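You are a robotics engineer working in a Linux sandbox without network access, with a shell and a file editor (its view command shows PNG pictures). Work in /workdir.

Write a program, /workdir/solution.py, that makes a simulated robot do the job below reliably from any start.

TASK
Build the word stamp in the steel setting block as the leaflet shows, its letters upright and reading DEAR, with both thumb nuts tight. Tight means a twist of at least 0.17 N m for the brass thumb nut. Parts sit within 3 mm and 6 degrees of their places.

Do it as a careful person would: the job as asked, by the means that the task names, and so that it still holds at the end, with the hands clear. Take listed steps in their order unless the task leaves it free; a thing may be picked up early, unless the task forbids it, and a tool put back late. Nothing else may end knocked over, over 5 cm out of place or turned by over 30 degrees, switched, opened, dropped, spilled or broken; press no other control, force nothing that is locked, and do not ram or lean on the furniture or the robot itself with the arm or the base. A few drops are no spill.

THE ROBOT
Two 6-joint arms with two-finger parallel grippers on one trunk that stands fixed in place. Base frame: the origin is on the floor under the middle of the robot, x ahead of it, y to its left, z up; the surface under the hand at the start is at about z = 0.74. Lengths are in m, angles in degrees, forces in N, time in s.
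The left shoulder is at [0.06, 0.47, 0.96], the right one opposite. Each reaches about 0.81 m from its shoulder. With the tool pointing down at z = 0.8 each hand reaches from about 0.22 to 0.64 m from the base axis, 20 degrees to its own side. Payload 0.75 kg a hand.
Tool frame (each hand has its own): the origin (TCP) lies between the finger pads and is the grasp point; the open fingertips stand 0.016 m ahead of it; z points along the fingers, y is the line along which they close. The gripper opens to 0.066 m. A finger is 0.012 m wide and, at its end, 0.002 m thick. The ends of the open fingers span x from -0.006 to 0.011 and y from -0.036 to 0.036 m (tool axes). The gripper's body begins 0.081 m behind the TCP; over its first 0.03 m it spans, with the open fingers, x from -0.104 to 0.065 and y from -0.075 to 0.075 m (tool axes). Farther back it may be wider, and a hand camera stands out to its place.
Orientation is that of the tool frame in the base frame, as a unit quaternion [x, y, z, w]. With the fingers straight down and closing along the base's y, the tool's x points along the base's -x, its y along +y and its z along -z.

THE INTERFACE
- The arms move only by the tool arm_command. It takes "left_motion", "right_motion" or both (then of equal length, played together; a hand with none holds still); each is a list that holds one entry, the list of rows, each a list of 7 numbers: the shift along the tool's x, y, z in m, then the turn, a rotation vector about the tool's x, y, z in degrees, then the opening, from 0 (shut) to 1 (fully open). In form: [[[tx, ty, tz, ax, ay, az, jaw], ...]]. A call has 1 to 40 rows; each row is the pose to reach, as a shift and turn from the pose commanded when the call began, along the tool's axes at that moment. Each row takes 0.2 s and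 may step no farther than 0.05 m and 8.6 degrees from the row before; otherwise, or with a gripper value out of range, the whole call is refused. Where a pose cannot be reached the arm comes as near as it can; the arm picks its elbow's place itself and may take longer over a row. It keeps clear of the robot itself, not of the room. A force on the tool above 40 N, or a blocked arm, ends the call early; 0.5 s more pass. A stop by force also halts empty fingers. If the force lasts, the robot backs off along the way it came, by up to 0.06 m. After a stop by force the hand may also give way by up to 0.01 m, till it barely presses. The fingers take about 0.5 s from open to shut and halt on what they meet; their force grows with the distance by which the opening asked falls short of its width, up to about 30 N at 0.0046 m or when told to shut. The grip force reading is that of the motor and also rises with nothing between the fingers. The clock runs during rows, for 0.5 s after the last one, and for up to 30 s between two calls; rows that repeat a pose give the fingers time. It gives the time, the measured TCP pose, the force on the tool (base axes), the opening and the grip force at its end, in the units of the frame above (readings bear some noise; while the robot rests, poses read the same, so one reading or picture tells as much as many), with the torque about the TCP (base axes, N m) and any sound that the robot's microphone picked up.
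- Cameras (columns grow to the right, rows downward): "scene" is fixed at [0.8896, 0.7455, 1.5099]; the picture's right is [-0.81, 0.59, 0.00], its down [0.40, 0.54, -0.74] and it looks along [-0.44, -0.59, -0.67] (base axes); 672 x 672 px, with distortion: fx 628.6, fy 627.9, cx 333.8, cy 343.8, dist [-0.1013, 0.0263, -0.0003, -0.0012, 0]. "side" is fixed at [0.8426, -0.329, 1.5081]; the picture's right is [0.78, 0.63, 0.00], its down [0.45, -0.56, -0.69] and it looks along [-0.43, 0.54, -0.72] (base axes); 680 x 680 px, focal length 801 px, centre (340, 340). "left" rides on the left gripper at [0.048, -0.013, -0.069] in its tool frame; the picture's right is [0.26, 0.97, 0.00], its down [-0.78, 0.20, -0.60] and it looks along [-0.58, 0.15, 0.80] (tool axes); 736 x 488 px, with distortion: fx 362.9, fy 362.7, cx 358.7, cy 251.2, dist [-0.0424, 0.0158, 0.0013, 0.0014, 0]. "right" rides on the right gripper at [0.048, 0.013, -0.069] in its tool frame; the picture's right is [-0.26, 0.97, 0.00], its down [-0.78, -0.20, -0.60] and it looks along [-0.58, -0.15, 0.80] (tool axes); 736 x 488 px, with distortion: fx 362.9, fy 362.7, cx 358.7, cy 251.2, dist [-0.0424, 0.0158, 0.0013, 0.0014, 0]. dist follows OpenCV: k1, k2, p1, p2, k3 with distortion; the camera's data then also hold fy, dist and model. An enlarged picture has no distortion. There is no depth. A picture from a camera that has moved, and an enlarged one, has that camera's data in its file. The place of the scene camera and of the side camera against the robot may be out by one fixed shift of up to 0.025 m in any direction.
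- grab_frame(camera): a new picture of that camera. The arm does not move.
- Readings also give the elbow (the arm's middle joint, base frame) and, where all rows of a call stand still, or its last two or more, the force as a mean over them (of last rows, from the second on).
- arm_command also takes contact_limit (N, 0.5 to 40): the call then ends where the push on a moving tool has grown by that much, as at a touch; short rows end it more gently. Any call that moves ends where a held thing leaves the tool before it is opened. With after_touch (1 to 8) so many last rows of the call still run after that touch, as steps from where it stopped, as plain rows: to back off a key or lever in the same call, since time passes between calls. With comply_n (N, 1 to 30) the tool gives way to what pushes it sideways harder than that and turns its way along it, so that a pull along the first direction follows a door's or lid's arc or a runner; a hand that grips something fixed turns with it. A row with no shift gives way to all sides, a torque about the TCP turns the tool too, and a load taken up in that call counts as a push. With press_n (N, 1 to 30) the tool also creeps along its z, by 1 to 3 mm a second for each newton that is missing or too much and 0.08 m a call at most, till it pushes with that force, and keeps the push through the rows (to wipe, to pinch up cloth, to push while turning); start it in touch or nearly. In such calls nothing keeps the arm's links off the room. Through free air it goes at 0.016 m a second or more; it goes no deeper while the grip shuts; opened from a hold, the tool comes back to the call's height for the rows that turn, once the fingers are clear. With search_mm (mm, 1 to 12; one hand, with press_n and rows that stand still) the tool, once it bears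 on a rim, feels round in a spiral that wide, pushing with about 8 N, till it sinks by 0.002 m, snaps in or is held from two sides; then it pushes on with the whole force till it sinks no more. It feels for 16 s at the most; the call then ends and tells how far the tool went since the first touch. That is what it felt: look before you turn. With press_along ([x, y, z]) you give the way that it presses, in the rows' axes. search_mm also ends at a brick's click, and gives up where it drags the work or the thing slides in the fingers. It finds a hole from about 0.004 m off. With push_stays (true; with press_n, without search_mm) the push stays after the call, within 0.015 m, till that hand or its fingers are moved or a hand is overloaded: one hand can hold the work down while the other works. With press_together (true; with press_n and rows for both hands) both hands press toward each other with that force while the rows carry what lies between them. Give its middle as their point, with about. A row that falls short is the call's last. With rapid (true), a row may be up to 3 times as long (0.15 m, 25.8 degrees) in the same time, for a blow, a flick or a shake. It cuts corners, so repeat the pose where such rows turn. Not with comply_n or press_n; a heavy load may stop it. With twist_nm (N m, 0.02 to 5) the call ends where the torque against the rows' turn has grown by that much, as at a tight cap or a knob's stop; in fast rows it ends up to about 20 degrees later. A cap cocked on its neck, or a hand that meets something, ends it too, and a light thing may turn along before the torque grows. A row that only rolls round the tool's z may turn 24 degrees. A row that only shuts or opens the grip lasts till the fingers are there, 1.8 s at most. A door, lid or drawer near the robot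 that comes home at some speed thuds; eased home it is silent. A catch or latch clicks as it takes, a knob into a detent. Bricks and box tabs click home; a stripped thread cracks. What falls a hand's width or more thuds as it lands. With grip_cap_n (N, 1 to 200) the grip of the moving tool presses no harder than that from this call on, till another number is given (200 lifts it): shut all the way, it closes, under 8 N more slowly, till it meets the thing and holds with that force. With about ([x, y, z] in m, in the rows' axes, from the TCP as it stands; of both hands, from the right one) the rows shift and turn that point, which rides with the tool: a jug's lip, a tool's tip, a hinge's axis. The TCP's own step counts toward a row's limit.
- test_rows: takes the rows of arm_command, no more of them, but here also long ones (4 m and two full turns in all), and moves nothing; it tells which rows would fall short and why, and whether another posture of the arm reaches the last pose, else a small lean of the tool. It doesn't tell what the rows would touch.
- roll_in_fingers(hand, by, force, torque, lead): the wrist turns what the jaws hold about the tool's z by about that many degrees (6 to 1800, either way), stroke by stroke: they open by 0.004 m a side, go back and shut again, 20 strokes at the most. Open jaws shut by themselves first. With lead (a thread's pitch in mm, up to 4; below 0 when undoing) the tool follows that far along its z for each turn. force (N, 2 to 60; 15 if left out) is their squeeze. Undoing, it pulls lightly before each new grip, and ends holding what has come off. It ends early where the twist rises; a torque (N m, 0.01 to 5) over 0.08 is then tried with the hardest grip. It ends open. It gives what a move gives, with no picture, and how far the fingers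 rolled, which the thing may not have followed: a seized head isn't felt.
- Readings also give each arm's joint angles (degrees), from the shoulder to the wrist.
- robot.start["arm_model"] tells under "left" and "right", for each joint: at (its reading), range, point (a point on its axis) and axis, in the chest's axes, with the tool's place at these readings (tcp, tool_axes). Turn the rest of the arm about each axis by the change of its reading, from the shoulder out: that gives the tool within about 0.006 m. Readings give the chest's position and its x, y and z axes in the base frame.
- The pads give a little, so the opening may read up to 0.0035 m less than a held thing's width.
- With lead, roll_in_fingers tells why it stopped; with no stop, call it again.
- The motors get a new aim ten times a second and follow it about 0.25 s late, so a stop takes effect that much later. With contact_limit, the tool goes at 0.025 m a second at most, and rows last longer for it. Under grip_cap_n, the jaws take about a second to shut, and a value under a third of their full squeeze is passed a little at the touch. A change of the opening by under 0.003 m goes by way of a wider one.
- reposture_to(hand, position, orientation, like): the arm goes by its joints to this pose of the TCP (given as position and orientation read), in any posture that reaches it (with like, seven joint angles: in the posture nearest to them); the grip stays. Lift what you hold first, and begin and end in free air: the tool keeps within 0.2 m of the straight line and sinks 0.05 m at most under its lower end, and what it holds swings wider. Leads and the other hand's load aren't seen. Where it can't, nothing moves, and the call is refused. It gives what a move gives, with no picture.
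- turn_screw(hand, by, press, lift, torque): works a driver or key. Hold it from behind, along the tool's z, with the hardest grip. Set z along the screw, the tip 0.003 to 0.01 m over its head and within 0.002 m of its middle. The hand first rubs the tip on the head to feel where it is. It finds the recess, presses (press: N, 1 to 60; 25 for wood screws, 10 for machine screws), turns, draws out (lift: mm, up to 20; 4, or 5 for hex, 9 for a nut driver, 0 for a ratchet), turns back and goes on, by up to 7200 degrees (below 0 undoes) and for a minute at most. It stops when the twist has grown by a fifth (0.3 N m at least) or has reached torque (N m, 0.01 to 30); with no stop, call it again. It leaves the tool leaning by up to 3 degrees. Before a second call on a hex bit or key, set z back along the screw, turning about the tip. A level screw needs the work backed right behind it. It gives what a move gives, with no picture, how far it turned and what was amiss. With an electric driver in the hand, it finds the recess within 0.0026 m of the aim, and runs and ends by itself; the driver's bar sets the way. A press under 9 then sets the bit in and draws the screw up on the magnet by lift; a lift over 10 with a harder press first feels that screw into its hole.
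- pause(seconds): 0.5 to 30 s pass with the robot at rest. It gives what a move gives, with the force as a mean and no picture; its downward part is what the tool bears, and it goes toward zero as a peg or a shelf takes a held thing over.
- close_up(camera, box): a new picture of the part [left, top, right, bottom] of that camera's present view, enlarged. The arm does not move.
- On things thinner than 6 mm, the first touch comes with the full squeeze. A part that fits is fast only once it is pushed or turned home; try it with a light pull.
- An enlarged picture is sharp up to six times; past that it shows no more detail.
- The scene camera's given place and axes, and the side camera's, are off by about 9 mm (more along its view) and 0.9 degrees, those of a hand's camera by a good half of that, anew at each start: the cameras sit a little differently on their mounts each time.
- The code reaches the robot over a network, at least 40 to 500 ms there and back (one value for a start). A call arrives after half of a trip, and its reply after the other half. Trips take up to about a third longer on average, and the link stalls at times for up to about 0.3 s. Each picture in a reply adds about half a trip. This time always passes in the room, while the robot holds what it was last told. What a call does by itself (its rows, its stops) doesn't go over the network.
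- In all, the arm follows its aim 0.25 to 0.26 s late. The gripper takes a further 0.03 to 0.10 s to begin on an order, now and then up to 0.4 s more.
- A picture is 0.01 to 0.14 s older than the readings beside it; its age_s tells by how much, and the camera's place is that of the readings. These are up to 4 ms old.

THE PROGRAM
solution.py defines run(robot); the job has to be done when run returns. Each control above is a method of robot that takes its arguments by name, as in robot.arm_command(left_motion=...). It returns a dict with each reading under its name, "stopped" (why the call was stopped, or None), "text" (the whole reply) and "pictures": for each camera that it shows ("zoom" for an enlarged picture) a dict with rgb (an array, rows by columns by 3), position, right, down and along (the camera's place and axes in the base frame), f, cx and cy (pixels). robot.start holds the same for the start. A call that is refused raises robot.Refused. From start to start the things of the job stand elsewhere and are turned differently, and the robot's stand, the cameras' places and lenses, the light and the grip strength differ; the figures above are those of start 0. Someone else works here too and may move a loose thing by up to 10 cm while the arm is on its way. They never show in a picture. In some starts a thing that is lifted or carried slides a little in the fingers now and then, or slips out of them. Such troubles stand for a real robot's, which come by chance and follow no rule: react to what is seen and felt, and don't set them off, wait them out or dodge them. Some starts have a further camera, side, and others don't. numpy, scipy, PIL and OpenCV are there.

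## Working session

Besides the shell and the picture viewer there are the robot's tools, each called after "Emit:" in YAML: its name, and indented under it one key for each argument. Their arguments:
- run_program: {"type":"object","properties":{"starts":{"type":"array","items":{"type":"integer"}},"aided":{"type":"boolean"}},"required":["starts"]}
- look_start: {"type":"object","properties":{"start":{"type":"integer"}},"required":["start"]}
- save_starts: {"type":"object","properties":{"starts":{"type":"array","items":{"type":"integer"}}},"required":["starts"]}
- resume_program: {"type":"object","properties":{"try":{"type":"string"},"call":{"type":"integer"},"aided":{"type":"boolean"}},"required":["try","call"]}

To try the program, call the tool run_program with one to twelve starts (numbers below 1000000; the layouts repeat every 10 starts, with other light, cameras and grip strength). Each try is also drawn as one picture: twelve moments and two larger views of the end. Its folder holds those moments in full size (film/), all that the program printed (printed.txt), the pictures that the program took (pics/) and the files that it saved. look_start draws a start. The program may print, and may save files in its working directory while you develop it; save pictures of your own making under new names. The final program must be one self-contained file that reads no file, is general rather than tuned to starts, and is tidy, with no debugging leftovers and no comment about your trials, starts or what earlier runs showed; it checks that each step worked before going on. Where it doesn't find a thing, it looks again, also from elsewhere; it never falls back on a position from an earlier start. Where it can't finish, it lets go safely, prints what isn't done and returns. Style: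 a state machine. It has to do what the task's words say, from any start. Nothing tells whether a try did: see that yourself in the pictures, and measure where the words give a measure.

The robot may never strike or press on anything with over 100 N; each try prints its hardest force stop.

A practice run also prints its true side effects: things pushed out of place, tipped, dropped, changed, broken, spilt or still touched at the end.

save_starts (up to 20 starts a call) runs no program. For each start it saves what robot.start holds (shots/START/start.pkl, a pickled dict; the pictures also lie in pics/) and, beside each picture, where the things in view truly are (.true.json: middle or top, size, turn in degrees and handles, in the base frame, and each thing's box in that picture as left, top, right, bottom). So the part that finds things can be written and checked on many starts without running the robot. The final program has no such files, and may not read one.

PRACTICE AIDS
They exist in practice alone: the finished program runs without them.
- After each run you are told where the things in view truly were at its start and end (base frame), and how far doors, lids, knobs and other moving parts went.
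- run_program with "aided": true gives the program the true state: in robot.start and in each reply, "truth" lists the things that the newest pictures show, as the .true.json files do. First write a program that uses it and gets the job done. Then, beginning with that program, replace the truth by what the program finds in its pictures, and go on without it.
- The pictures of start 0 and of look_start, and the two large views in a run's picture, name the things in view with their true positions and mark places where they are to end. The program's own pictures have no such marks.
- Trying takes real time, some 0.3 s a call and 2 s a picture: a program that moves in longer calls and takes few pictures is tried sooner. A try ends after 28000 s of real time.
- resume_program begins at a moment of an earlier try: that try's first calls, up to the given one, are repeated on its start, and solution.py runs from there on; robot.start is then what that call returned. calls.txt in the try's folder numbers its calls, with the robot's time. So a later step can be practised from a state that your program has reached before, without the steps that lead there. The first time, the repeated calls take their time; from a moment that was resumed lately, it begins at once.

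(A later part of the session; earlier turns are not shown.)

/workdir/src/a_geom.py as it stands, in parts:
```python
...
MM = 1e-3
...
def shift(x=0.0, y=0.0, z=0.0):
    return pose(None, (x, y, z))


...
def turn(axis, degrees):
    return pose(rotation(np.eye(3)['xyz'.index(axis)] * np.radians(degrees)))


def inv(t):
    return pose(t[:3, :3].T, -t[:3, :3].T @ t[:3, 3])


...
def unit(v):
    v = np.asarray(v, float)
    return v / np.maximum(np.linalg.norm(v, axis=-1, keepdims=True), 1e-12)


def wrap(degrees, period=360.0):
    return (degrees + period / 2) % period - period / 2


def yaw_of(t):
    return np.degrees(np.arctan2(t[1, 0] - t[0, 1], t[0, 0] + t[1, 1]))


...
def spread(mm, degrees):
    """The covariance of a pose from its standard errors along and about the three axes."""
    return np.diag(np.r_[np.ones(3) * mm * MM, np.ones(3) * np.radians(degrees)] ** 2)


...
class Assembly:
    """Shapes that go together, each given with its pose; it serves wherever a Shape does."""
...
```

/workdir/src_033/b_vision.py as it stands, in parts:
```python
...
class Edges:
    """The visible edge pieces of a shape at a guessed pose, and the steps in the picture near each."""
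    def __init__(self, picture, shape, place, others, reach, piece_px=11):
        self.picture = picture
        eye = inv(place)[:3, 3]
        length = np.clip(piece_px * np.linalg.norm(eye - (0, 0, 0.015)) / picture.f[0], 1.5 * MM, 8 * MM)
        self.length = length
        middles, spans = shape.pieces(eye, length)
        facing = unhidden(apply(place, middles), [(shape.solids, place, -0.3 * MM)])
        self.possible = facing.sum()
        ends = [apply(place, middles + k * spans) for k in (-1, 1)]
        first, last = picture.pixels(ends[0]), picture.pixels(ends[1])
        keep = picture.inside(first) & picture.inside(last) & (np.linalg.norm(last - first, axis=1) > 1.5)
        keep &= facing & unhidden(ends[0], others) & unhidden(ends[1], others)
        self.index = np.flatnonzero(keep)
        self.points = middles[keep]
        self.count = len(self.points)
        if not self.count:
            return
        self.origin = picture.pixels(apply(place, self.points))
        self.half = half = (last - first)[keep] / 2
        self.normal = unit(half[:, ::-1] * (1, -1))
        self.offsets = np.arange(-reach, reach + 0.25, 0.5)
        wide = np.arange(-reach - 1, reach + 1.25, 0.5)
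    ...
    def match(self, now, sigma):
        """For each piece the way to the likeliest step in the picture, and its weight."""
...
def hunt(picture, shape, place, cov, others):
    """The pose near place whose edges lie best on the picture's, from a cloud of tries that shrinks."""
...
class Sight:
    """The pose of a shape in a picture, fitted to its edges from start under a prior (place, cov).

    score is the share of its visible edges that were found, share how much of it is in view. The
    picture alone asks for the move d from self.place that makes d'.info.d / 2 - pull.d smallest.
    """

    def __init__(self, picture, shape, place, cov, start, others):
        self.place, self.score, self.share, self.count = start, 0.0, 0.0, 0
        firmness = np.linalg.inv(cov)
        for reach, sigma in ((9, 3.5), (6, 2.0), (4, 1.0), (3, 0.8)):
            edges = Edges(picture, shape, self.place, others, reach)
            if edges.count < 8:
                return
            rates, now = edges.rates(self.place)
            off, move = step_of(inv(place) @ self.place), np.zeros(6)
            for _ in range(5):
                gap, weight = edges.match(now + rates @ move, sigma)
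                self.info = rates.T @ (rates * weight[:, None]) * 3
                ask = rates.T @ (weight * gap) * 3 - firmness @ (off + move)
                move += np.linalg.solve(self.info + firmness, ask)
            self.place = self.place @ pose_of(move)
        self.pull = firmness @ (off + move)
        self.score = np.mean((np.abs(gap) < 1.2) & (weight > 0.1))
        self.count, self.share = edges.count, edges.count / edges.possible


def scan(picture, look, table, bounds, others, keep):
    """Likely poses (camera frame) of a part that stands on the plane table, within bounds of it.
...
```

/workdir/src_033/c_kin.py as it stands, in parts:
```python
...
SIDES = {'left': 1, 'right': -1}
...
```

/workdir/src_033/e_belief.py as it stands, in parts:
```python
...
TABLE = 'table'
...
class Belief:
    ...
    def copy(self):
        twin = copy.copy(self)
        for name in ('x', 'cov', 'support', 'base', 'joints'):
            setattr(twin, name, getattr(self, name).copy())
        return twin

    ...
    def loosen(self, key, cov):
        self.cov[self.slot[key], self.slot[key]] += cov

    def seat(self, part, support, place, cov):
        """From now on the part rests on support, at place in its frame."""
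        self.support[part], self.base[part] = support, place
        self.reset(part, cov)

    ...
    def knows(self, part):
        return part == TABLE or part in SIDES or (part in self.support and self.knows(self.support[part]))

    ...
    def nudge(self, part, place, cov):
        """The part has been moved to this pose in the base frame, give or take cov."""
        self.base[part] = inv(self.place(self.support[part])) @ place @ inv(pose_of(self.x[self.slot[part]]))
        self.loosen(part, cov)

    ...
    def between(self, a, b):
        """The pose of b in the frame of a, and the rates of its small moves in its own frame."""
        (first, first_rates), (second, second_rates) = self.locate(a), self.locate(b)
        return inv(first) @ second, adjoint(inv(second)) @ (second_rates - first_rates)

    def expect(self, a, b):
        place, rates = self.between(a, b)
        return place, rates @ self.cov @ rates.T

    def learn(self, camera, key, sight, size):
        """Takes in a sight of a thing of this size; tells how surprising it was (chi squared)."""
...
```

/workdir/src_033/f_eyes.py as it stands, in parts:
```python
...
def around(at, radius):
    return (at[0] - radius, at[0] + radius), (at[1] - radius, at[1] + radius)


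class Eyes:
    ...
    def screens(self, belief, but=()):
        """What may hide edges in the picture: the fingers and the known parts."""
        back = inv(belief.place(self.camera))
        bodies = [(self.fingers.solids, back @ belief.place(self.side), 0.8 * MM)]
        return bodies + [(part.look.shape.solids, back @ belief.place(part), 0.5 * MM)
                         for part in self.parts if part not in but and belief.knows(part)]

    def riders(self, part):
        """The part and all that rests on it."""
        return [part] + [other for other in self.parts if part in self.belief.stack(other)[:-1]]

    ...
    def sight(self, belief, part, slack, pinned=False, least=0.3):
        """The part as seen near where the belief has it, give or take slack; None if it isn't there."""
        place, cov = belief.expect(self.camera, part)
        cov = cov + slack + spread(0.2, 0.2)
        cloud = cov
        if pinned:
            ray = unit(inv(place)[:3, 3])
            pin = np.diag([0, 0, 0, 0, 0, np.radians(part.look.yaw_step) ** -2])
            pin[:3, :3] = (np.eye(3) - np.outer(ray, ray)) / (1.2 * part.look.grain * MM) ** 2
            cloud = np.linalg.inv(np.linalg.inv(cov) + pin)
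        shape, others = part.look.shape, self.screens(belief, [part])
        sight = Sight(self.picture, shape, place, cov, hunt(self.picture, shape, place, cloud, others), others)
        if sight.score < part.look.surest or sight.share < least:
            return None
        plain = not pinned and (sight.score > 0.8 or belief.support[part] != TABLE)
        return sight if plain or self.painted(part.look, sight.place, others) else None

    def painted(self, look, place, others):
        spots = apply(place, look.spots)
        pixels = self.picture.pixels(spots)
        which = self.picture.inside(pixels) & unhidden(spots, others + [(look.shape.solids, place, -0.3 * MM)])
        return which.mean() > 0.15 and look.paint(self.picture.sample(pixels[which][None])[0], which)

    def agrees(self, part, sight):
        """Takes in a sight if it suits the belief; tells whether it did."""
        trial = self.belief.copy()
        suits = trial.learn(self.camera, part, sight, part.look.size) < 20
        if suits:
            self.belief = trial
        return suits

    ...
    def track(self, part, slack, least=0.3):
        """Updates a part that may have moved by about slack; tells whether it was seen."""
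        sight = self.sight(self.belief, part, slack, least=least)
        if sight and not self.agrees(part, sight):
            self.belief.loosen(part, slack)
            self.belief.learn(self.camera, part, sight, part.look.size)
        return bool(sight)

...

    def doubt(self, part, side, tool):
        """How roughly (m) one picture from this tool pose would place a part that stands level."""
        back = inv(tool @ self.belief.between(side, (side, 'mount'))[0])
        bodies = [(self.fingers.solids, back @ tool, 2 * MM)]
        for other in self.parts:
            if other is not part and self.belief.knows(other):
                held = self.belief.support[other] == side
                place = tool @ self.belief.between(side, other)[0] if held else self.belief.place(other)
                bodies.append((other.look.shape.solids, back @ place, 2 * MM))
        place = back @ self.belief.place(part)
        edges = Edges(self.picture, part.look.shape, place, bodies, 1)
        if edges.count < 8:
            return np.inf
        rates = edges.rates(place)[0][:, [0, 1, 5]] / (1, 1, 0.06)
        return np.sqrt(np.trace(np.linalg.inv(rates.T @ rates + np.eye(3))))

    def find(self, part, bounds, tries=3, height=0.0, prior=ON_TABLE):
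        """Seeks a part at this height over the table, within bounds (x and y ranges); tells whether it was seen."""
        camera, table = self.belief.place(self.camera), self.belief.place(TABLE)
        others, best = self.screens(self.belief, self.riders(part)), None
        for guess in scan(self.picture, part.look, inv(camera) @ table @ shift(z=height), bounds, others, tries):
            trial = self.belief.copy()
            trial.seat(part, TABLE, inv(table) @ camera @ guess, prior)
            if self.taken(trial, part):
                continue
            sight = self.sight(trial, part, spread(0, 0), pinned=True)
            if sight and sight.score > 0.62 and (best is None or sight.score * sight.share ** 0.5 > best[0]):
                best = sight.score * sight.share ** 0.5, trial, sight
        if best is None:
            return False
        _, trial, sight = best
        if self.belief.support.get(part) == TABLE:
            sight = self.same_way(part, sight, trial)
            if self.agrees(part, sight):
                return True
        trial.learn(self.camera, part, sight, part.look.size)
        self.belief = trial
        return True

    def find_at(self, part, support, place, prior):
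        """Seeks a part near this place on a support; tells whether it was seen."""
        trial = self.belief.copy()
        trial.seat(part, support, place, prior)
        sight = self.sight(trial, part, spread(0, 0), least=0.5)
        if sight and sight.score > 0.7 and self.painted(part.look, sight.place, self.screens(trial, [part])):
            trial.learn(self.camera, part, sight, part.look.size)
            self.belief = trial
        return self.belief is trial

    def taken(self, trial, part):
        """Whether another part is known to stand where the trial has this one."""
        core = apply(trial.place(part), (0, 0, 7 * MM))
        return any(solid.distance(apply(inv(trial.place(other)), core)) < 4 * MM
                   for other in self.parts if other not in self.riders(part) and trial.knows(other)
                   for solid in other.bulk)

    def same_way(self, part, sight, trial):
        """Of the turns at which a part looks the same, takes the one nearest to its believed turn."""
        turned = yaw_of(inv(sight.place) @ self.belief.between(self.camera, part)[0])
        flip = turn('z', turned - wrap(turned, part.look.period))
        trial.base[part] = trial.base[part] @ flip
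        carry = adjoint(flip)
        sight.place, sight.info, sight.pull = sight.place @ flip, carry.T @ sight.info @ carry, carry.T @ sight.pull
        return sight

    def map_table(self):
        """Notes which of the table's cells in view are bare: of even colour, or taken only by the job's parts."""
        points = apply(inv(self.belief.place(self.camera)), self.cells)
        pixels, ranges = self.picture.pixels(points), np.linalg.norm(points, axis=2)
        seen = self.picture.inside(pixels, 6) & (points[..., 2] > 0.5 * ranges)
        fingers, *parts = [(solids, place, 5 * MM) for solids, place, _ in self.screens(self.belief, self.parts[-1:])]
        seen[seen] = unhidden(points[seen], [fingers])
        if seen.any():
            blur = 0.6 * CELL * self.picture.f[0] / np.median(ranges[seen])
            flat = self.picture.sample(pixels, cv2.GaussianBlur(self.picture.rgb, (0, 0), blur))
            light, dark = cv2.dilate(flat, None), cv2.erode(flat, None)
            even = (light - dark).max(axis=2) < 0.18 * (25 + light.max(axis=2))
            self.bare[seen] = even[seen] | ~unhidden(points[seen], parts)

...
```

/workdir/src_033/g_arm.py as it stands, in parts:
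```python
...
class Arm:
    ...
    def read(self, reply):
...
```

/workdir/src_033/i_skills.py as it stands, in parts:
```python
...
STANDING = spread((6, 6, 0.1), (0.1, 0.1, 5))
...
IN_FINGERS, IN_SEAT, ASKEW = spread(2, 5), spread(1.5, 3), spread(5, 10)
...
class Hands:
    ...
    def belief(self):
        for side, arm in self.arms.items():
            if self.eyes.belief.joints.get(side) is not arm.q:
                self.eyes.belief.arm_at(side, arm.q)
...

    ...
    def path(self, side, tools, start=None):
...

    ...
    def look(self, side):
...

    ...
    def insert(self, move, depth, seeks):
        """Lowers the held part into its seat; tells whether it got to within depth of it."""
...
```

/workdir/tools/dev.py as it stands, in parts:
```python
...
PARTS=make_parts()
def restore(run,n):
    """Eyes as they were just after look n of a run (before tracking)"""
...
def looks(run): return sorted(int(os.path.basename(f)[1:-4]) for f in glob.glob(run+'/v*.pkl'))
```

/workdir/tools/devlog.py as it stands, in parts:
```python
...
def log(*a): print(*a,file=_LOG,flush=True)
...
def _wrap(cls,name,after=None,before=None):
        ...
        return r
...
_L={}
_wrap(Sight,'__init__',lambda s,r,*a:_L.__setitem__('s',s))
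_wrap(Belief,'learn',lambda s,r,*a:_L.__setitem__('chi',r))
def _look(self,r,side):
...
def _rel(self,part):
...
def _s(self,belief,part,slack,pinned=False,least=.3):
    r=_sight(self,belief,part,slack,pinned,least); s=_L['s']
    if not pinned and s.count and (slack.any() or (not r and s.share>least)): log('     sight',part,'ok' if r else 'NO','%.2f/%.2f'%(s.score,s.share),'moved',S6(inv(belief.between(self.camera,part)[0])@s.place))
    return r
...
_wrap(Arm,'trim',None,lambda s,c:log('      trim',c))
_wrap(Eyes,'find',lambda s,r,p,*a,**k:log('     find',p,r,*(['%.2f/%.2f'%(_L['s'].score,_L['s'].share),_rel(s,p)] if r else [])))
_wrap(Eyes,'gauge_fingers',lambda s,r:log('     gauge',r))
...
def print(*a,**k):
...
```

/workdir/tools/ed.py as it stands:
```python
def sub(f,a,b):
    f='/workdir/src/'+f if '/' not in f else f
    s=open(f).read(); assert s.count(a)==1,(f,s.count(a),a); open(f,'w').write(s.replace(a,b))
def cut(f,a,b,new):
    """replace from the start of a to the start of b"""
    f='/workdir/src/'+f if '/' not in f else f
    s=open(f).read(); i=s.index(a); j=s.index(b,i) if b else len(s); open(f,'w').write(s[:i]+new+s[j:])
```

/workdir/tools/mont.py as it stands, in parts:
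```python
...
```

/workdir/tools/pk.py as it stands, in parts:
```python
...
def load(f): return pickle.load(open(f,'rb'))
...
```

```bash
cd /workdir && cat > exp/t_comp2.py <<'EOF'
import sys; sys.path.insert(0,'/workdir/tools')
from dev import *
def weak(E,shape,s,others):
    e=Edges(E.picture,shape,s.place,others,3)
    if e.count<8: return 'none'
    rates,now=e.rates(s.place); g,w=e.match(now,.8); f=(np.abs(g)<1.2)&(w>.1)
    W=unit(rates[:,:2])**2
    return '%.2f(%.2f,%.2f n%d)'%(f.mean(),*(f@W/W.sum(0)),W[:,0].sum())
def test(run,n):
    E=restore('/workdir/runs/033_start%d'%run,n); B=E.belief; P=PARTS; blk=P[0]
    R=E.riders(blk); shape=Assembly([(p.look.shape,B.between(blk,p)[0]) for p in R]); others=E.screens(B,R)
    place,cov=B.expect(E.camera,blk); cov=cov+STANDING+spread(.2,.2)
    o1=E.screens(B,[blk]); s1=Sight(E.picture,blk.look.shape,place,cov,hunt(E.picture,blk.look.shape,place,cov,o1),o1)
    s=Sight(E.picture,shape,place,cov,hunt(E.picture,shape,place,cov,others),others)
    a,c=[weak(E,blk.look.shape,s1,o1)],[weak(E,shape,s,others)]
    for dx in (-43,-21.5,-13,13,21.5,43):
        p=s1.place@shift(dx*MM); cv=spread((1,1,.5),1)
        c.append(weak(E,shape,Sight(E.picture,shape,p,cv,p,others),others))
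        T=B.copy(); T.nudge(blk,B.place(E.camera)@p,cv); o=E.screens(T,[blk])
        a.append(weak(E,blk.look.shape,Sight(E.picture,blk.look.shape,p,cv,p,o),o))
    print(run,n,len(R),'alone',*a); print('          comp ',*c)
for run,n in ((100,48),(101,194),(102,42),(102,368),(102,370),(103,39),(104,83),(105,215),(105,227),(105,270),(105,277),(106,48),(106,50),(106,74),(108,138),(109,183)):
    try: test(run,n)
    except FileNotFoundError: print(run,n,'no')
EOF
python exp/t_comp2.py
```

```text
100 48 2 alone 0.96(1.00,0.95 n12) 0.82(0.31,0.93 n13) 0.86(0.08,0.98 n12) 0.87(0.18,0.95 n11) 0.81(0.25,0.88 n12) 0.75(0.10,0.81 n10) 0.63(0.12,0.79 n31)
          comp  0.78(0.53,0.84 n51) 0.72(0.43,0.80 n39) 0.71(0.31,0.82 n45) 0.69(0.23,0.82 n47) 0.65(0.25,0.75 n52) 0.62(0.33,0.70 n64) 0.48(0.19,0.60 n88)
101 194 5 alone 0.97(1.00,0.96 n11) 0.51(0.05,0.70 n37) 0.73(0.00,0.83 n11) 0.77(0.00,0.87 n10) 0.91(0.58,0.97 n12) 0.85(0.17,0.98 n12) 0.89(0.50,1.00 n14)
          comp  0.84(0.75,0.87 n92) 0.46(0.19,0.58 n135) 0.65(0.41,0.74 n111) 0.61(0.23,0.74 n105) 0.61(0.23,0.78 n102) 0.70(0.37,0.83 n78) 0.72(0.37,0.85 n53)
102 42 2 alone 0.95(1.00,0.94 n11) 0.85(0.25,0.98 n12) 0.86(0.17,0.98 n12) 0.91(0.58,0.96 n12) 0.76(0.36,0.81 n11) 0.70(0.31,0.77 n16) 0.55(0.34,0.66 n40)
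          comp  0.76(0.50,0.82 n50) 0.72(0.38,0.82 n43) 0.76(0.32,0.88 n50) 0.71(0.15,0.85 n49) 0.61(0.31,0.69 n62) 0.53(0.21,0.63 n75) 0.45(0.27,0.52 n98)
102 368 4 alone 0.97(1.00,0.96 n12) 0.78(0.16,0.93 n13) 0.82(0.25,0.92 n12) 0.90(0.64,0.95 n11) 0.77(0.14,0.82 n7) 0.73(0.09,0.81 n11) 0.56(0.31,0.67 n38)
          comp  0.85(0.67,0.90 n85) 0.56(0.25,0.69 n83) 0.65(0.41,0.73 n79) 0.64(0.23,0.77 n82) 0.58(0.27,0.67 n91) 0.54(0.23,0.66 n110) 0.44(0.23,0.53 n120)
102 370 4 alone 1.00(1.00,1.00 n14) 0.89(0.43,1.00 n14) 0.86(0.13,1.00 n15) 0.85(0.07,1.00 n15) 0.81(0.29,0.89 n14) 0.77(0.33,0.82 n12) 0.54(0.21,0.71 n46)
          comp  0.82(0.74,0.85 n108) 0.42(0.30,0.47 n88) 0.54(0.37,0.60 n105) 0.58(0.29,0.69 n105) 0.54(0.26,0.64 n107) 0.56(0.31,0.67 n127) 0.41(0.25,0.48 n137)
103 39 2 alone 0.97(1.00,0.97 n14) 0.83(0.22,0.99 n18) 0.88(0.07,1.00 n14) 0.87(0.14,0.98 n14) 0.79(0.20,0.87 n15) 0.71(0.17,0.82 n24) 0.62(0.22,0.73 n27)
          comp  0.86(0.68,0.90 n66) 0.69(0.31,0.81 n55) 0.73(0.38,0.83 n61) 0.68(0.18,0.81 n65) 0.63(0.17,0.76 n80) 0.57(0.22,0.70 n103) 0.55(0.23,0.68 n100)
104 83 2 alone 0.93(1.00,0.92 n14) 0.83(0.20,0.97 n15) 0.88(0.14,1.00 n14) 0.88(0.07,1.00 n14) 0.77(0.21,0.84 n14) 0.68(0.10,0.84 n29) 0.60(0.34,0.73 n53)
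          comp  0.81(0.80,0.81 n64) 0.66(0.37,0.76 n49) 0.67(0.41,0.75 n59) 0.63(0.23,0.75 n60) 0.54(0.26,0.65 n86) 0.54(0.25,0.67 n103) 0.44(0.33,0.50 n101)
105 215 6 alone 1.00(1.00,1.00 n11) 0.64(0.00,0.72 n10) 0.75(0.25,0.83 n12) 0.78(0.00,0.90 n11) 0.94(0.71,1.00 n14) 0.87(0.43,1.00 n14) 0.80(0.36,1.00 n14)
          comp  0.87(0.69,0.94 n90) 0.52(0.36,0.57 n126) 0.62(0.40,0.70 n102) 0.56(0.16,0.72 n105) 0.62(0.21,0.80 n88) 0.67(0.24,0.84 n64) 0.58(0.11,0.83 n49)
105 227 6 alone 0.84(1.00,0.73 n15) 0.90(0.98,0.90 n0) 0.89(0.95,0.89 n0) 0.94(1.00,0.93 n4) 0.69(0.48,0.95 n26) 0.65(0.42,0.93 n26) 0.53(0.33,0.81 n23)
          comp  0.83(0.76,0.86 n48) 0.53(0.43,0.57 n62) 0.57(0.41,0.62 n57) 0.52(0.30,0.60 n56) 0.58(0.28,0.77 n49) 0.51(0.25,0.67 n39) 0.58(0.31,0.81 n29)
105 270 no
105 277 7 alone 0.92(0.33,0.98 n6) 0.93(0.00,1.00 n3) 0.96(0.33,1.00 n3) 0.96(0.50,0.98 n2) 0.73(0.45,0.85 n29) 0.55(0.22,0.75 n39) 0.40(0.19,0.52 n38)
          comp  0.81(0.47,0.87 n37) 0.75(0.31,0.82 n25) 0.77(0.34,0.83 n23) 0.79(0.16,0.85 n19) 0.63(0.14,0.77 n60) 0.59(0.21,0.72 n76) 0.43(0.14,0.52 n66)
106 48 2 alone 1.00(1.00,1.00 n11) 0.55(0.04,0.71 n26) 0.76(0.00,0.86 n11) 0.81(0.00,0.92 n11) 0.95(0.64,1.00 n11) 0.91(0.37,1.00 n11) 0.85(0.34,1.00 n15)
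          comp  0.74(0.98,0.68 n48) 0.49(0.25,0.58 n85) 0.63(0.42,0.69 n61) 0.62(0.26,0.72 n51) 0.67(0.10,0.82 n42) 0.77(0.54,0.83 n41) 0.76(0.44,0.86 n37)
106 50 2 alone 0.99(1.00,0.99 n11) 0.57(0.22,0.70 n32) 0.75(0.00,0.85 n11) 0.79(0.09,0.88 n11) 0.95(0.67,1.00 n12) 0.89(0.34,1.00 n12) 0.83(0.36,0.98 n14)
          comp  0.90(1.00,0.88 n46) 0.53(0.26,0.63 n89) 0.69(0.47,0.75 n53) 0.67(0.31,0.75 n52) 0.72(0.16,0.87 n44) 0.80(0.56,0.86 n39) 0.76(0.51,0.83 n33)
106 74 2 alone 0.99(1.00,0.99 n11) 0.54(0.20,0.71 n43) 0.74(0.00,0.87 n15) 0.80(0.00,0.91 n11) 0.96(0.75,1.00 n12) 0.87(0.17,1.00 n12) 0.88(0.38,1.00 n13)
          comp  0.88(0.94,0.87 n52) 0.51(0.32,0.59 n99) 0.64(0.39,0.71 n67) 0.65(0.17,0.78 n53) 0.72(0.29,0.82 n48) 0.78(0.58,0.83 n43) 0.76(0.62,0.81 n40)
108 138 4 alone 0.96(0.90,0.97 n10) 0.80(0.14,1.00 n14) 0.87(0.18,1.00 n11) 0.93(0.64,0.98 n11) 0.84(0.50,0.88 n10) 0.76(0.36,0.81 n11) 0.56(0.19,0.70 n32)
          comp  0.65(0.62,0.66 n83) 0.58(0.37,0.66 n69) 0.57(0.46,0.61 n79) 0.54(0.23,0.65 n84) 0.48(0.19,0.57 n87) 0.44(0.29,0.49 n97) 0.37(0.23,0.42 n118)
109 183 5 alone 0.97(1.00,0.97 n10) 0.58(0.05,0.72 n22) 0.70(0.00,0.80 n11) 0.76(0.00,0.88 n11) 0.88(0.53,1.00 n19) 0.83(0.17,0.98 n12) 0.81(0.29,1.00 n14)
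          comp  0.81(0.66,0.87 n81) 0.49(0.30,0.57 n118) 0.62(0.38,0.70 n88) 0.53(0.18,0.65 n86) 0.57(0.25,0.69 n67) 0.62(0.40,0.72 n61) 0.61(0.23,0.78 n43)
```

```bash
cd /workdir && cp src_033/a_geom.py src/a_geom.py && cat > /tmp/e1.py <<'EOF'
exec(open('/workdir/tools/ed.py').read())
sub('b_vision.py','''    score is the share of its visible edges that were found, share how much of it is in view. The
    picture alone asks for the move d from self.place that makes d'.info.d / 2 - pull.d smallest.
''','''    score is the share of its visible edges that were found, of those across its length or of those along
    it, whichever is less; share is how much of it is in view. The picture alone asks for the move d from
    self.place that makes d'.info.d / 2 - pull.d smallest.
''')
sub('b_vision.py','''        self.score = np.mean((np.abs(gap) < 1.2) & (weight > 0.1))
''','''        found, across = (np.abs(gap) < 1.2) & (weight > 0.1), unit(rates[:, :2]) ** 2
        self.plain = found.mean()
        self.score = ((found @ across + 3 * found.mean()) / (across.sum(axis=0) + 3)).min()
''')
EOF
python /tmp/e1.py; cat > exp/t_score.py <<'EOF'
import sys; sys.path.insert(0,'/workdir/tools')
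from dev import *
import collections
from multiprocessing import Pool
def job(a):
    run,n=a; E=restore(run,n); B=E.belief; out=[]
    for i,p in enumerate(PARTS[:-1]):
        if not B.knows(p): continue
        place,cov=B.expect(E.camera,p); sup=B.support[p]
        cov=cov+spread(.2,.2)+(IN_FINGERS if sup in SIDES else spread(1,1))
        o=E.screens(B,[p]); s=Sight(E.picture,p.look.shape,place,cov,hunt(E.picture,p.look.shape,place,cov,o),o)
        if s.count: out.append((p.name.split()[-1] if i in(0,7,8) else p.name.split()[0],'held' if sup in SIDES else 'table' if sup==TABLE else 'seated',s.plain,s.score,s.share,run[-3:],n))
    return out
if __name__=='__main__':
    A=[(r,n) for r in sorted(glob.glob('/workdir/runs/033_*')) for n in looks(r)[:72:3]]
    with Pool(2) as P: R=sum(P.map(job,A),[])
    pickle.dump(R,open('/tmp/score.pkl','wb'))
    G=collections.defaultdict(list)
    for r in R:
        if r[4]>.15 and r[2]>.5: G[r[:2]].append(r[2:5])
    for k in sorted(G):
        a=np.array(G[k]); print(k,len(a),'plain',np.percentile(a[:,0],[3,10,50]),'weak',np.percentile(a[:,1],[3,10,50]),'share',np.percentile(a[:,2],[10,50]))
EOF
time OMP_NUM_THREADS=1 python exp/t_score.py
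```

```text
('block', 'table') 139 plain [0.56 0.68 0.93] weak [0.21 0.53 0.85] share [0.18 0.26]
('frame', 'held') 10 plain [0.64 0.67 0.73] weak [0.41 0.48 0.59] share [0.74 0.76]
('frame', 'seated') 109 plain [0.55 0.63 0.92] weak [0.41 0.57 0.9 ] share [0.18 0.33]
('frame', 'table') 13 plain [0.7  0.7  0.81] weak [0.49 0.54 0.77] share [0.65 0.79]
('handle', 'held') 25 plain [0.62 0.67 0.75] weak [0.4  0.47 0.6 ] share [0.68 0.75]
('handle', 'seated') 22 plain [0.65 0.77 0.89] weak [0.4  0.52 0.81] share [0.31 0.55]
('handle', 'table') 79 plain [0.76 0.79 0.93] weak [0.55 0.69 0.89] share [0.2  0.38]
('letter', 'held') 53 plain [0.64 0.71 0.89] weak [0.52 0.63 0.87] share [0.53 0.71]
('letter', 'seated') 121 plain [0.54 0.62 0.92] weak [0.41 0.54 0.88] share [0.44 0.71]
('letter', 'table') 131 plain [0.69 0.8  0.91] weak [0.61 0.71 0.88] share [0.32 0.95]
('nut', 'held') 2 plain [0.95 0.96 0.98] weak [0.92 0.93 0.96] share [0.66 0.69]
('nut', 'seated') 15 plain [0.78 0.81 0.87] weak [0.78 0.79 0.85] share [1. 1.]
('nut', 'table') 122 plain [0.62 0.69 0.83] weak [0.56 0.66 0.79] share [0.34 0.64]
real	1m55.095s
user	3m10.620s
sys	0m21.007s
```

```bash
cd /workdir && python -c "
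import pickle
R=pickle.load(open('/tmp/score.pkl','rb'))
for r in R:
    if r[0]=='block' and r[4]>.15 and r[2]>.5 and r[3]<.8: print('%.2f %.2f %.2f'%r[2:5],r[5:],end=' | ')
"; grep -c 'find setting block True' runs/033_*/log.txt; grep -h 'find setting block True' runs/033_*/log.txt | awk '{print $5}' | tr '\n' ' '
```

```text
0.72 0.72 0.23 ('100', 12) | 0.68 0.67 0.20 ('100', 78) | 0.81 0.76 0.29 ('100', 124) | 0.50 0.08 0.64 ('100', 210) | 0.53 0.21 0.45 ('100', 217) | 0.62 0.45 0.18 ('100', 242) | 0.65 0.65 0.47 ('101', 50) | 0.75 0.74 0.40 ('101', 69) | 0.78 0.77 0.18 ('101', 288) | 0.76 0.69 0.29 ('102', 87) | 0.70 0.62 0.34 ('102', 250) | 0.97 0.79 0.18 ('102', 301) | 0.65 0.59 0.19 ('102', 315) | 0.81 0.79 0.20 ('102', 330) | 0.56 0.22 0.25 ('102', 374) | 0.85 0.66 0.21 ('102', 387) | 0.79 0.56 0.20 ('102', 406) | 0.77 0.57 0.20 ('102', 419) | 0.58 0.45 0.25 ('102', 438) | 0.56 0.08 0.43 ('102', 455) | 0.71 0.66 0.72 ('103', 12) | 0.78 0.75 0.16 ('103', 24) | 0.86 0.60 0.57 ('103', 68) | 0.84 0.67 0.21 ('103', 241) | 0.64 0.64 0.20 ('103', 453) | 0.83 0.77 0.16 ('104', 113) | 0.72 0.72 0.16 ('104', 142) | 0.78 0.70 0.26 ('104', 210) | 0.86 0.51 0.42 ('104', 328) | 0.83 0.35 0.35 ('104', 381) | 0.74 0.56 0.21 ('105', 52) | 0.75 0.53 0.17 ('105', 182) | 0.68 0.56 0.15 ('105', 449) | 0.77 0.77 0.79 ('106', 12) | 0.92 0.72 0.21 ('106', 20) | 0.61 0.61 0.22 ('106', 183) | 0.72 0.65 0.22 ('106', 205) | 0.72 0.70 0.46 ('106', 405) | 0.75 0.70 0.42 ('107', 12) | 0.78 0.53 0.52 ('107', 91) | 0.85 0.64 0.41 ('107', 114) | 0.87 0.65 0.45 ('107', 199) | 0.95 0.65 0.18 ('107', 347) | 0.55 0.48 0.21 ('108', 141) | 0.78 0.71 0.52 ('108', 207) | 0.71 0.66 0.38 ('108', 218) | 0.80 0.71 0.55 ('108', 399) | 0.75 0.68 0.44 ('108', 410) | 0.76 0.75 0.99 ('109', 12) | 0.79 0.58 0.42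 ('109', 26) | 0.71 0.66 0.35 ('109', 64) | 0.69 0.16 0.32 ('109', 190) | 0.53 0.10 0.21 ('109', 204) | 0.82 0.48 0.27 ('109', 227) | 0.80 0.57 0.22 ('109', 255) | 0.87 0.65 0.21 ('109', 290) | 0.65 0.37 0.23 ('109', 337) | 0.74 0.59 0.22 ('109', 358) | 0.67 0.55 0.19 ('109', 378) | 0.84 0.61 0.20 ('109', 415) | runs/033_start100/log.txt:3
runs/033_start101/log.txt:2
runs/033_start102/log.txt:13
runs/033_start103/log.txt:3
runs/033_start104/log.txt:22
runs/033_start105/log.txt:3
runs/033_start106/log.txt:11
runs/033_start107/log.txt:18
runs/033_start108/log.txt:2
runs/033_start109/log.txt:4
0.88/0.84 0.73/0.47 0.63/0.38 0.84/0.60 0.98/0.34 0.96/0.91 0.92/0.33 0.71/0.36 0.95/0.34 0.74/0.46 0.59/0.41 0.63/0.45 0.99/0.49 0.87/0.39 0.88/0.42 0.96/0.34 0.72/0.44 0.62/0.34 0.88/0.82 0.62/0.44 0.74/0.34 0.94/0.83 0.70/0.48 0.86/0.33 0.66/0.40 0.95/0.28 0.90/0.32 0.99/0.26 0.34/0.46 0.96/0.38 0.73/0.42 0.62/0.48 0.93/0.39 0.95/0.35 0.97/0.35 0.97/0.26 0.98/0.33 0.91/0.32 1.00/0.33 0.96/0.38 0.97/0.33 0.98/0.27 0.92/0.36 0.94/0.96 0.67/0.43 0.76/0.40 0.86/0.95 0.68/0.35 0.68/0.43 0.85/0.29 0.69/0.40 0.82/0.38 0.82/0.37 0.93/0.26 0.92/0.36 0.78/0.35 0.79/0.38 0.83/1.00 0.76/0.99 0.41/0.48 0.93/0.29 0.96/0.32 0.96/0.25 0.96/0.26 0.96/0.25 0.93/0.25 0.83/0.47 0.81/0.44 0.94/0.26 0.96/0.26 0.93/0.26 0.98/0.24 0.96/0.28 0.94/0.26 0.98/0.24 0.90/0.94 0.88/0.35 0.83/1.00 0.67/0.32 0.67/0.34 0.92/0.34 
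```

```bash
cd /workdir && cat > /tmp/e2.py <<'EOF'
exec(open('/workdir/tools/ed.py').read())
sub('b_vision.py','''    score is the share of its visible edges that were found, of those across its length or of those along
    it, whichever is less; share is how much of it is in view. The picture alone asks for the move d from
    self.place that makes d'.info.d / 2 - pull.d smallest.
''','''    score is the share of its visible edges that were found; weakest is that share among the edges along it
    or among those across it, whichever is less. The picture alone asks for the move d from self.place that
    makes d'.info.d / 2 - pull.d smallest.
''')
sub('b_vision.py','''        self.plain = found.mean()
        self.score = ((found @ across + 3 * found.mean()) / (across.sum(axis=0) + 3)).min()
        self.count, self.share = edges.count, edges.count / edges.possible
''','''        self.score = found.mean()
        self.weakest = ((found @ across + 3 * self.score) / (across.sum(axis=0) + 3)).min()
''')
sub('b_vision.py','self.place, self.score, self.share, self.count = start, 0.0, 0.0, 0','self.place, self.score, self.weakest = start, 0.0, 0.0')
sub('b_vision.py','''        self.length = length
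''','')
sub('b_vision.py','''        self.index = np.flatnonzero(keep)
''','')
cut('f_eyes.py','        if sight.score < part.look.surest','    def painted','''        if sight.score < part.look.surest or self.share(belief, part, sight.place) < least:
            return None
        if belief.support[part] in SIDES:
            return sight
        # A long part that has moved lengthwise still shows its long edges in their places, but no others.
        if sight.weakest < 0.62 * sight.score:
            return None
        plain = not pinned and (sight.score > 0.8 or not (slack.any() or belief.support[part] == TABLE))
        return sight if plain or self.painted(part.look, sight.place, others) else None

    def share(self, belief, part, place):
        """How much of a part shows at this pose in the picture, leaving aside what it carries."""
        edges = Edges(self.picture, part.look.shape, place, self.screens(belief, self.riders(part)), 1)
        return edges.count / max(edges.possible, 1)

''')
cut('f_eyes.py','        if sight and not self.agrees(part, sight):\n            self.belief.loosen','    def doubt','''        if not sight or self.agrees(part, sight):
            return bool(sight)
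        if sight.weakest < 0.6 and self.belief.support[part] not in SIDES:
            return False
        self.belief.loosen(part, slack)
        self.belief.learn(self.camera, part, sight, part.look.size)
        return True

    def in_view(self, part):
        """Whether most of the part would show in the picture, were it where it is believed to be."""
        return self.share(self.belief, part, self.belief.between(self.camera, part)[0]) > 0.7

''')
cut('f_eyes.py','        others, best = self.screens(self.belief, self.riders(part)), None','    def find_at','''        others, found = self.screens(self.belief, self.riders(part)), []
        for guess in scan(self.picture, part.look, inv(camera) @ table @ shift(z=height), bounds, others, tries):
            trial = self.belief.copy()
            trial.seat(part, TABLE, inv(table) @ camera @ self.same_way(part, guess), prior)
            sight = not self.taken(trial, part) and self.sight(trial, part, spread(0, 0), pinned=True)
            if sight and sight.score > 0.62 and sight.weakest > 0.75 * (len(self.riders(part)) > 1):
                found.append((sight.weakest * self.share(trial, part, sight.place) ** 0.3, trial, sight))
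        if not found:
            return False
        _, trial, sight = max(found, key=lambda each: each[0])
        if not (self.belief.support.get(part) == TABLE and self.agrees(part, sight)):
            trial.learn(self.camera, part, sight, part.look.size)
            self.belief = trial
        return True

''')
cut('f_eyes.py','    def same_way','    def map_table','''    def same_way(self, part, place):
        """Of the poses in the picture at which a part looks as at place, the one nearest to its believed turn."""
        if not self.belief.knows(part):
            return place
        turned = yaw_of(inv(place) @ self.belief.between(self.camera, part)[0])
        return place @ turn('z', turned - wrap(turned, part.look.period))

''')
EOF
python /tmp/e2.py
python - <<'EOF'
import re
s=open('/workdir/tools/devlog.py').read()
s=s.replace("""    if not pinned and s.count and (slack.any() or (not r and s.share>least)): log('     sight',part,'ok' if r else 'NO','%.2f/%.2f'%(s.score,s.share),'moved'""","""    sh=self.share(belief,part,s.place) if not pinned and s.score else 0
    if sh and (slack.any() or (not r and sh>max(least,.3))): log('     sight',part,'ok' if r else 'NO','%.2f,%.2f/%.2f'%(s.score,s.weakest,sh),'moved'""")
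s=s.replace("""['%.2f/%.2f'%(_L['s'].score,_L['s'].share),_rel(s,p)]""","""['%.2f,%.2f'%(_L['l'].score,_L['l'].weakest),_rel(s,p)]""")
s=s.replace("""_wrap(Belief,'learn',lambda s,r,*a:_L.__setitem__('chi',r))""","""_wrap(Belief,'learn',lambda s,r,c,k,si,z:_L.update(chi=r,l=si))""")
open('/workdir/tools/devlog.py','w').write(s)
EOF
cat > exp/t_blk.py <<'EOF'
import sys; sys.path.insert(0,'/workdir/tools')
from dev import *
from multiprocessing import Pool
def test(a):
    run,n=a; out=[]
    for d in ((0,0,0),(13,0,0),(-13,0,0),(25,10,5),(-30,-20,-8),(50,30,10)):
        E=restore('/workdir/runs/033_start%d'%run,n); blk=PARTS[0]
        E.track(blk,STANDING); T=E.belief.place(blk)
        E=restore('/workdir/runs/033_start%d'%run,n)
        E.belief.nudge(blk,E.belief.place(blk)@shift(d[0]*MM,d[1]*MM)@turn('z',d[2]),spread(0,0))
        how='t' if E.track(blk,STANDING) else 'f' if E.find(blk,around(E.belief.place(blk)[:,3],.12)) else '-'
        out.append(how+('%.1f'%(np.linalg.norm((E.belief.place(blk)-T)[:3,3])*1e3)))
    return run,n,out
if __name__=='__main__':
    with Pool(2) as P:
        for r in P.imap(test,((100,48),(101,194),(102,42),(102,368),(102,370),(103,39),(104,83),(105,215),(105,227),(106,48),(106,50),(106,74),(108,138),(109,183),(100,29),(107,25))): print(*r)
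EOF
OMP_NUM_THREADS=1 python exp/t_blk.py
```

```text
100 48 ['t0.0', 't0.4', 'f0.5', 'f0.4', 'f0.5', 'f0.4']
101 194 ['t0.0', 'f0.2', 't0.1', 'f0.2', 'f0.2', 'f0.2']
102 42 ['t0.0', 't0.5', 'f0.6', 'f1.8', 'f0.5', 'f0.6']
102 368 ['t0.0', 't1.2', 'f1.4', 'f1.2', 'f1.3', 'f1.4']
102 370 ['t0.0', 't0.7', 't0.7', 'f0.5', 'f0.5', 'f0.5']
103 39 ['t0.0', 't0.4', 't0.4', 'f0.2', 'f0.3', 'f0.3']
104 83 ['t0.0', 't0.2', 'f0.3', 'f0.3', 'f0.3', 'f0.8']
105 215 ['t0.0', 't0.4', 't0.2', 't0.7', 'f0.3', 'f0.3']
105 227 ['t0.0', 't0.9', 't13.0', '-26.1', '-36.7', '-57.6']
106 48 ['t0.0', 'f0.5', 't0.4', 'f0.5', 'f0.4', 'f0.4']
106 50 ['t0.0', 'f0.2', 't0.1', 'f0.2', 'f0.2', 'f0.2']
106 74 ['t0.0', 'f0.2', 't0.2', 'f0.2', 'f0.3', 'f0.3']
108 138 ['t0.0', 't0.1', 'f0.3', 'f0.2', 'f0.1', 'f0.2']
109 183 ['t0.0', 'f0.4', 't0.4', 'f0.4', 'f0.4', 'f0.4']
100 29 ['-0.0', '-13.0', '-13.0', '-26.9', '-36.1', '-58.3']
107 25 ['-0.0', '-13.0', '-13.0', '-26.9', '-36.1', '-58.3']
```

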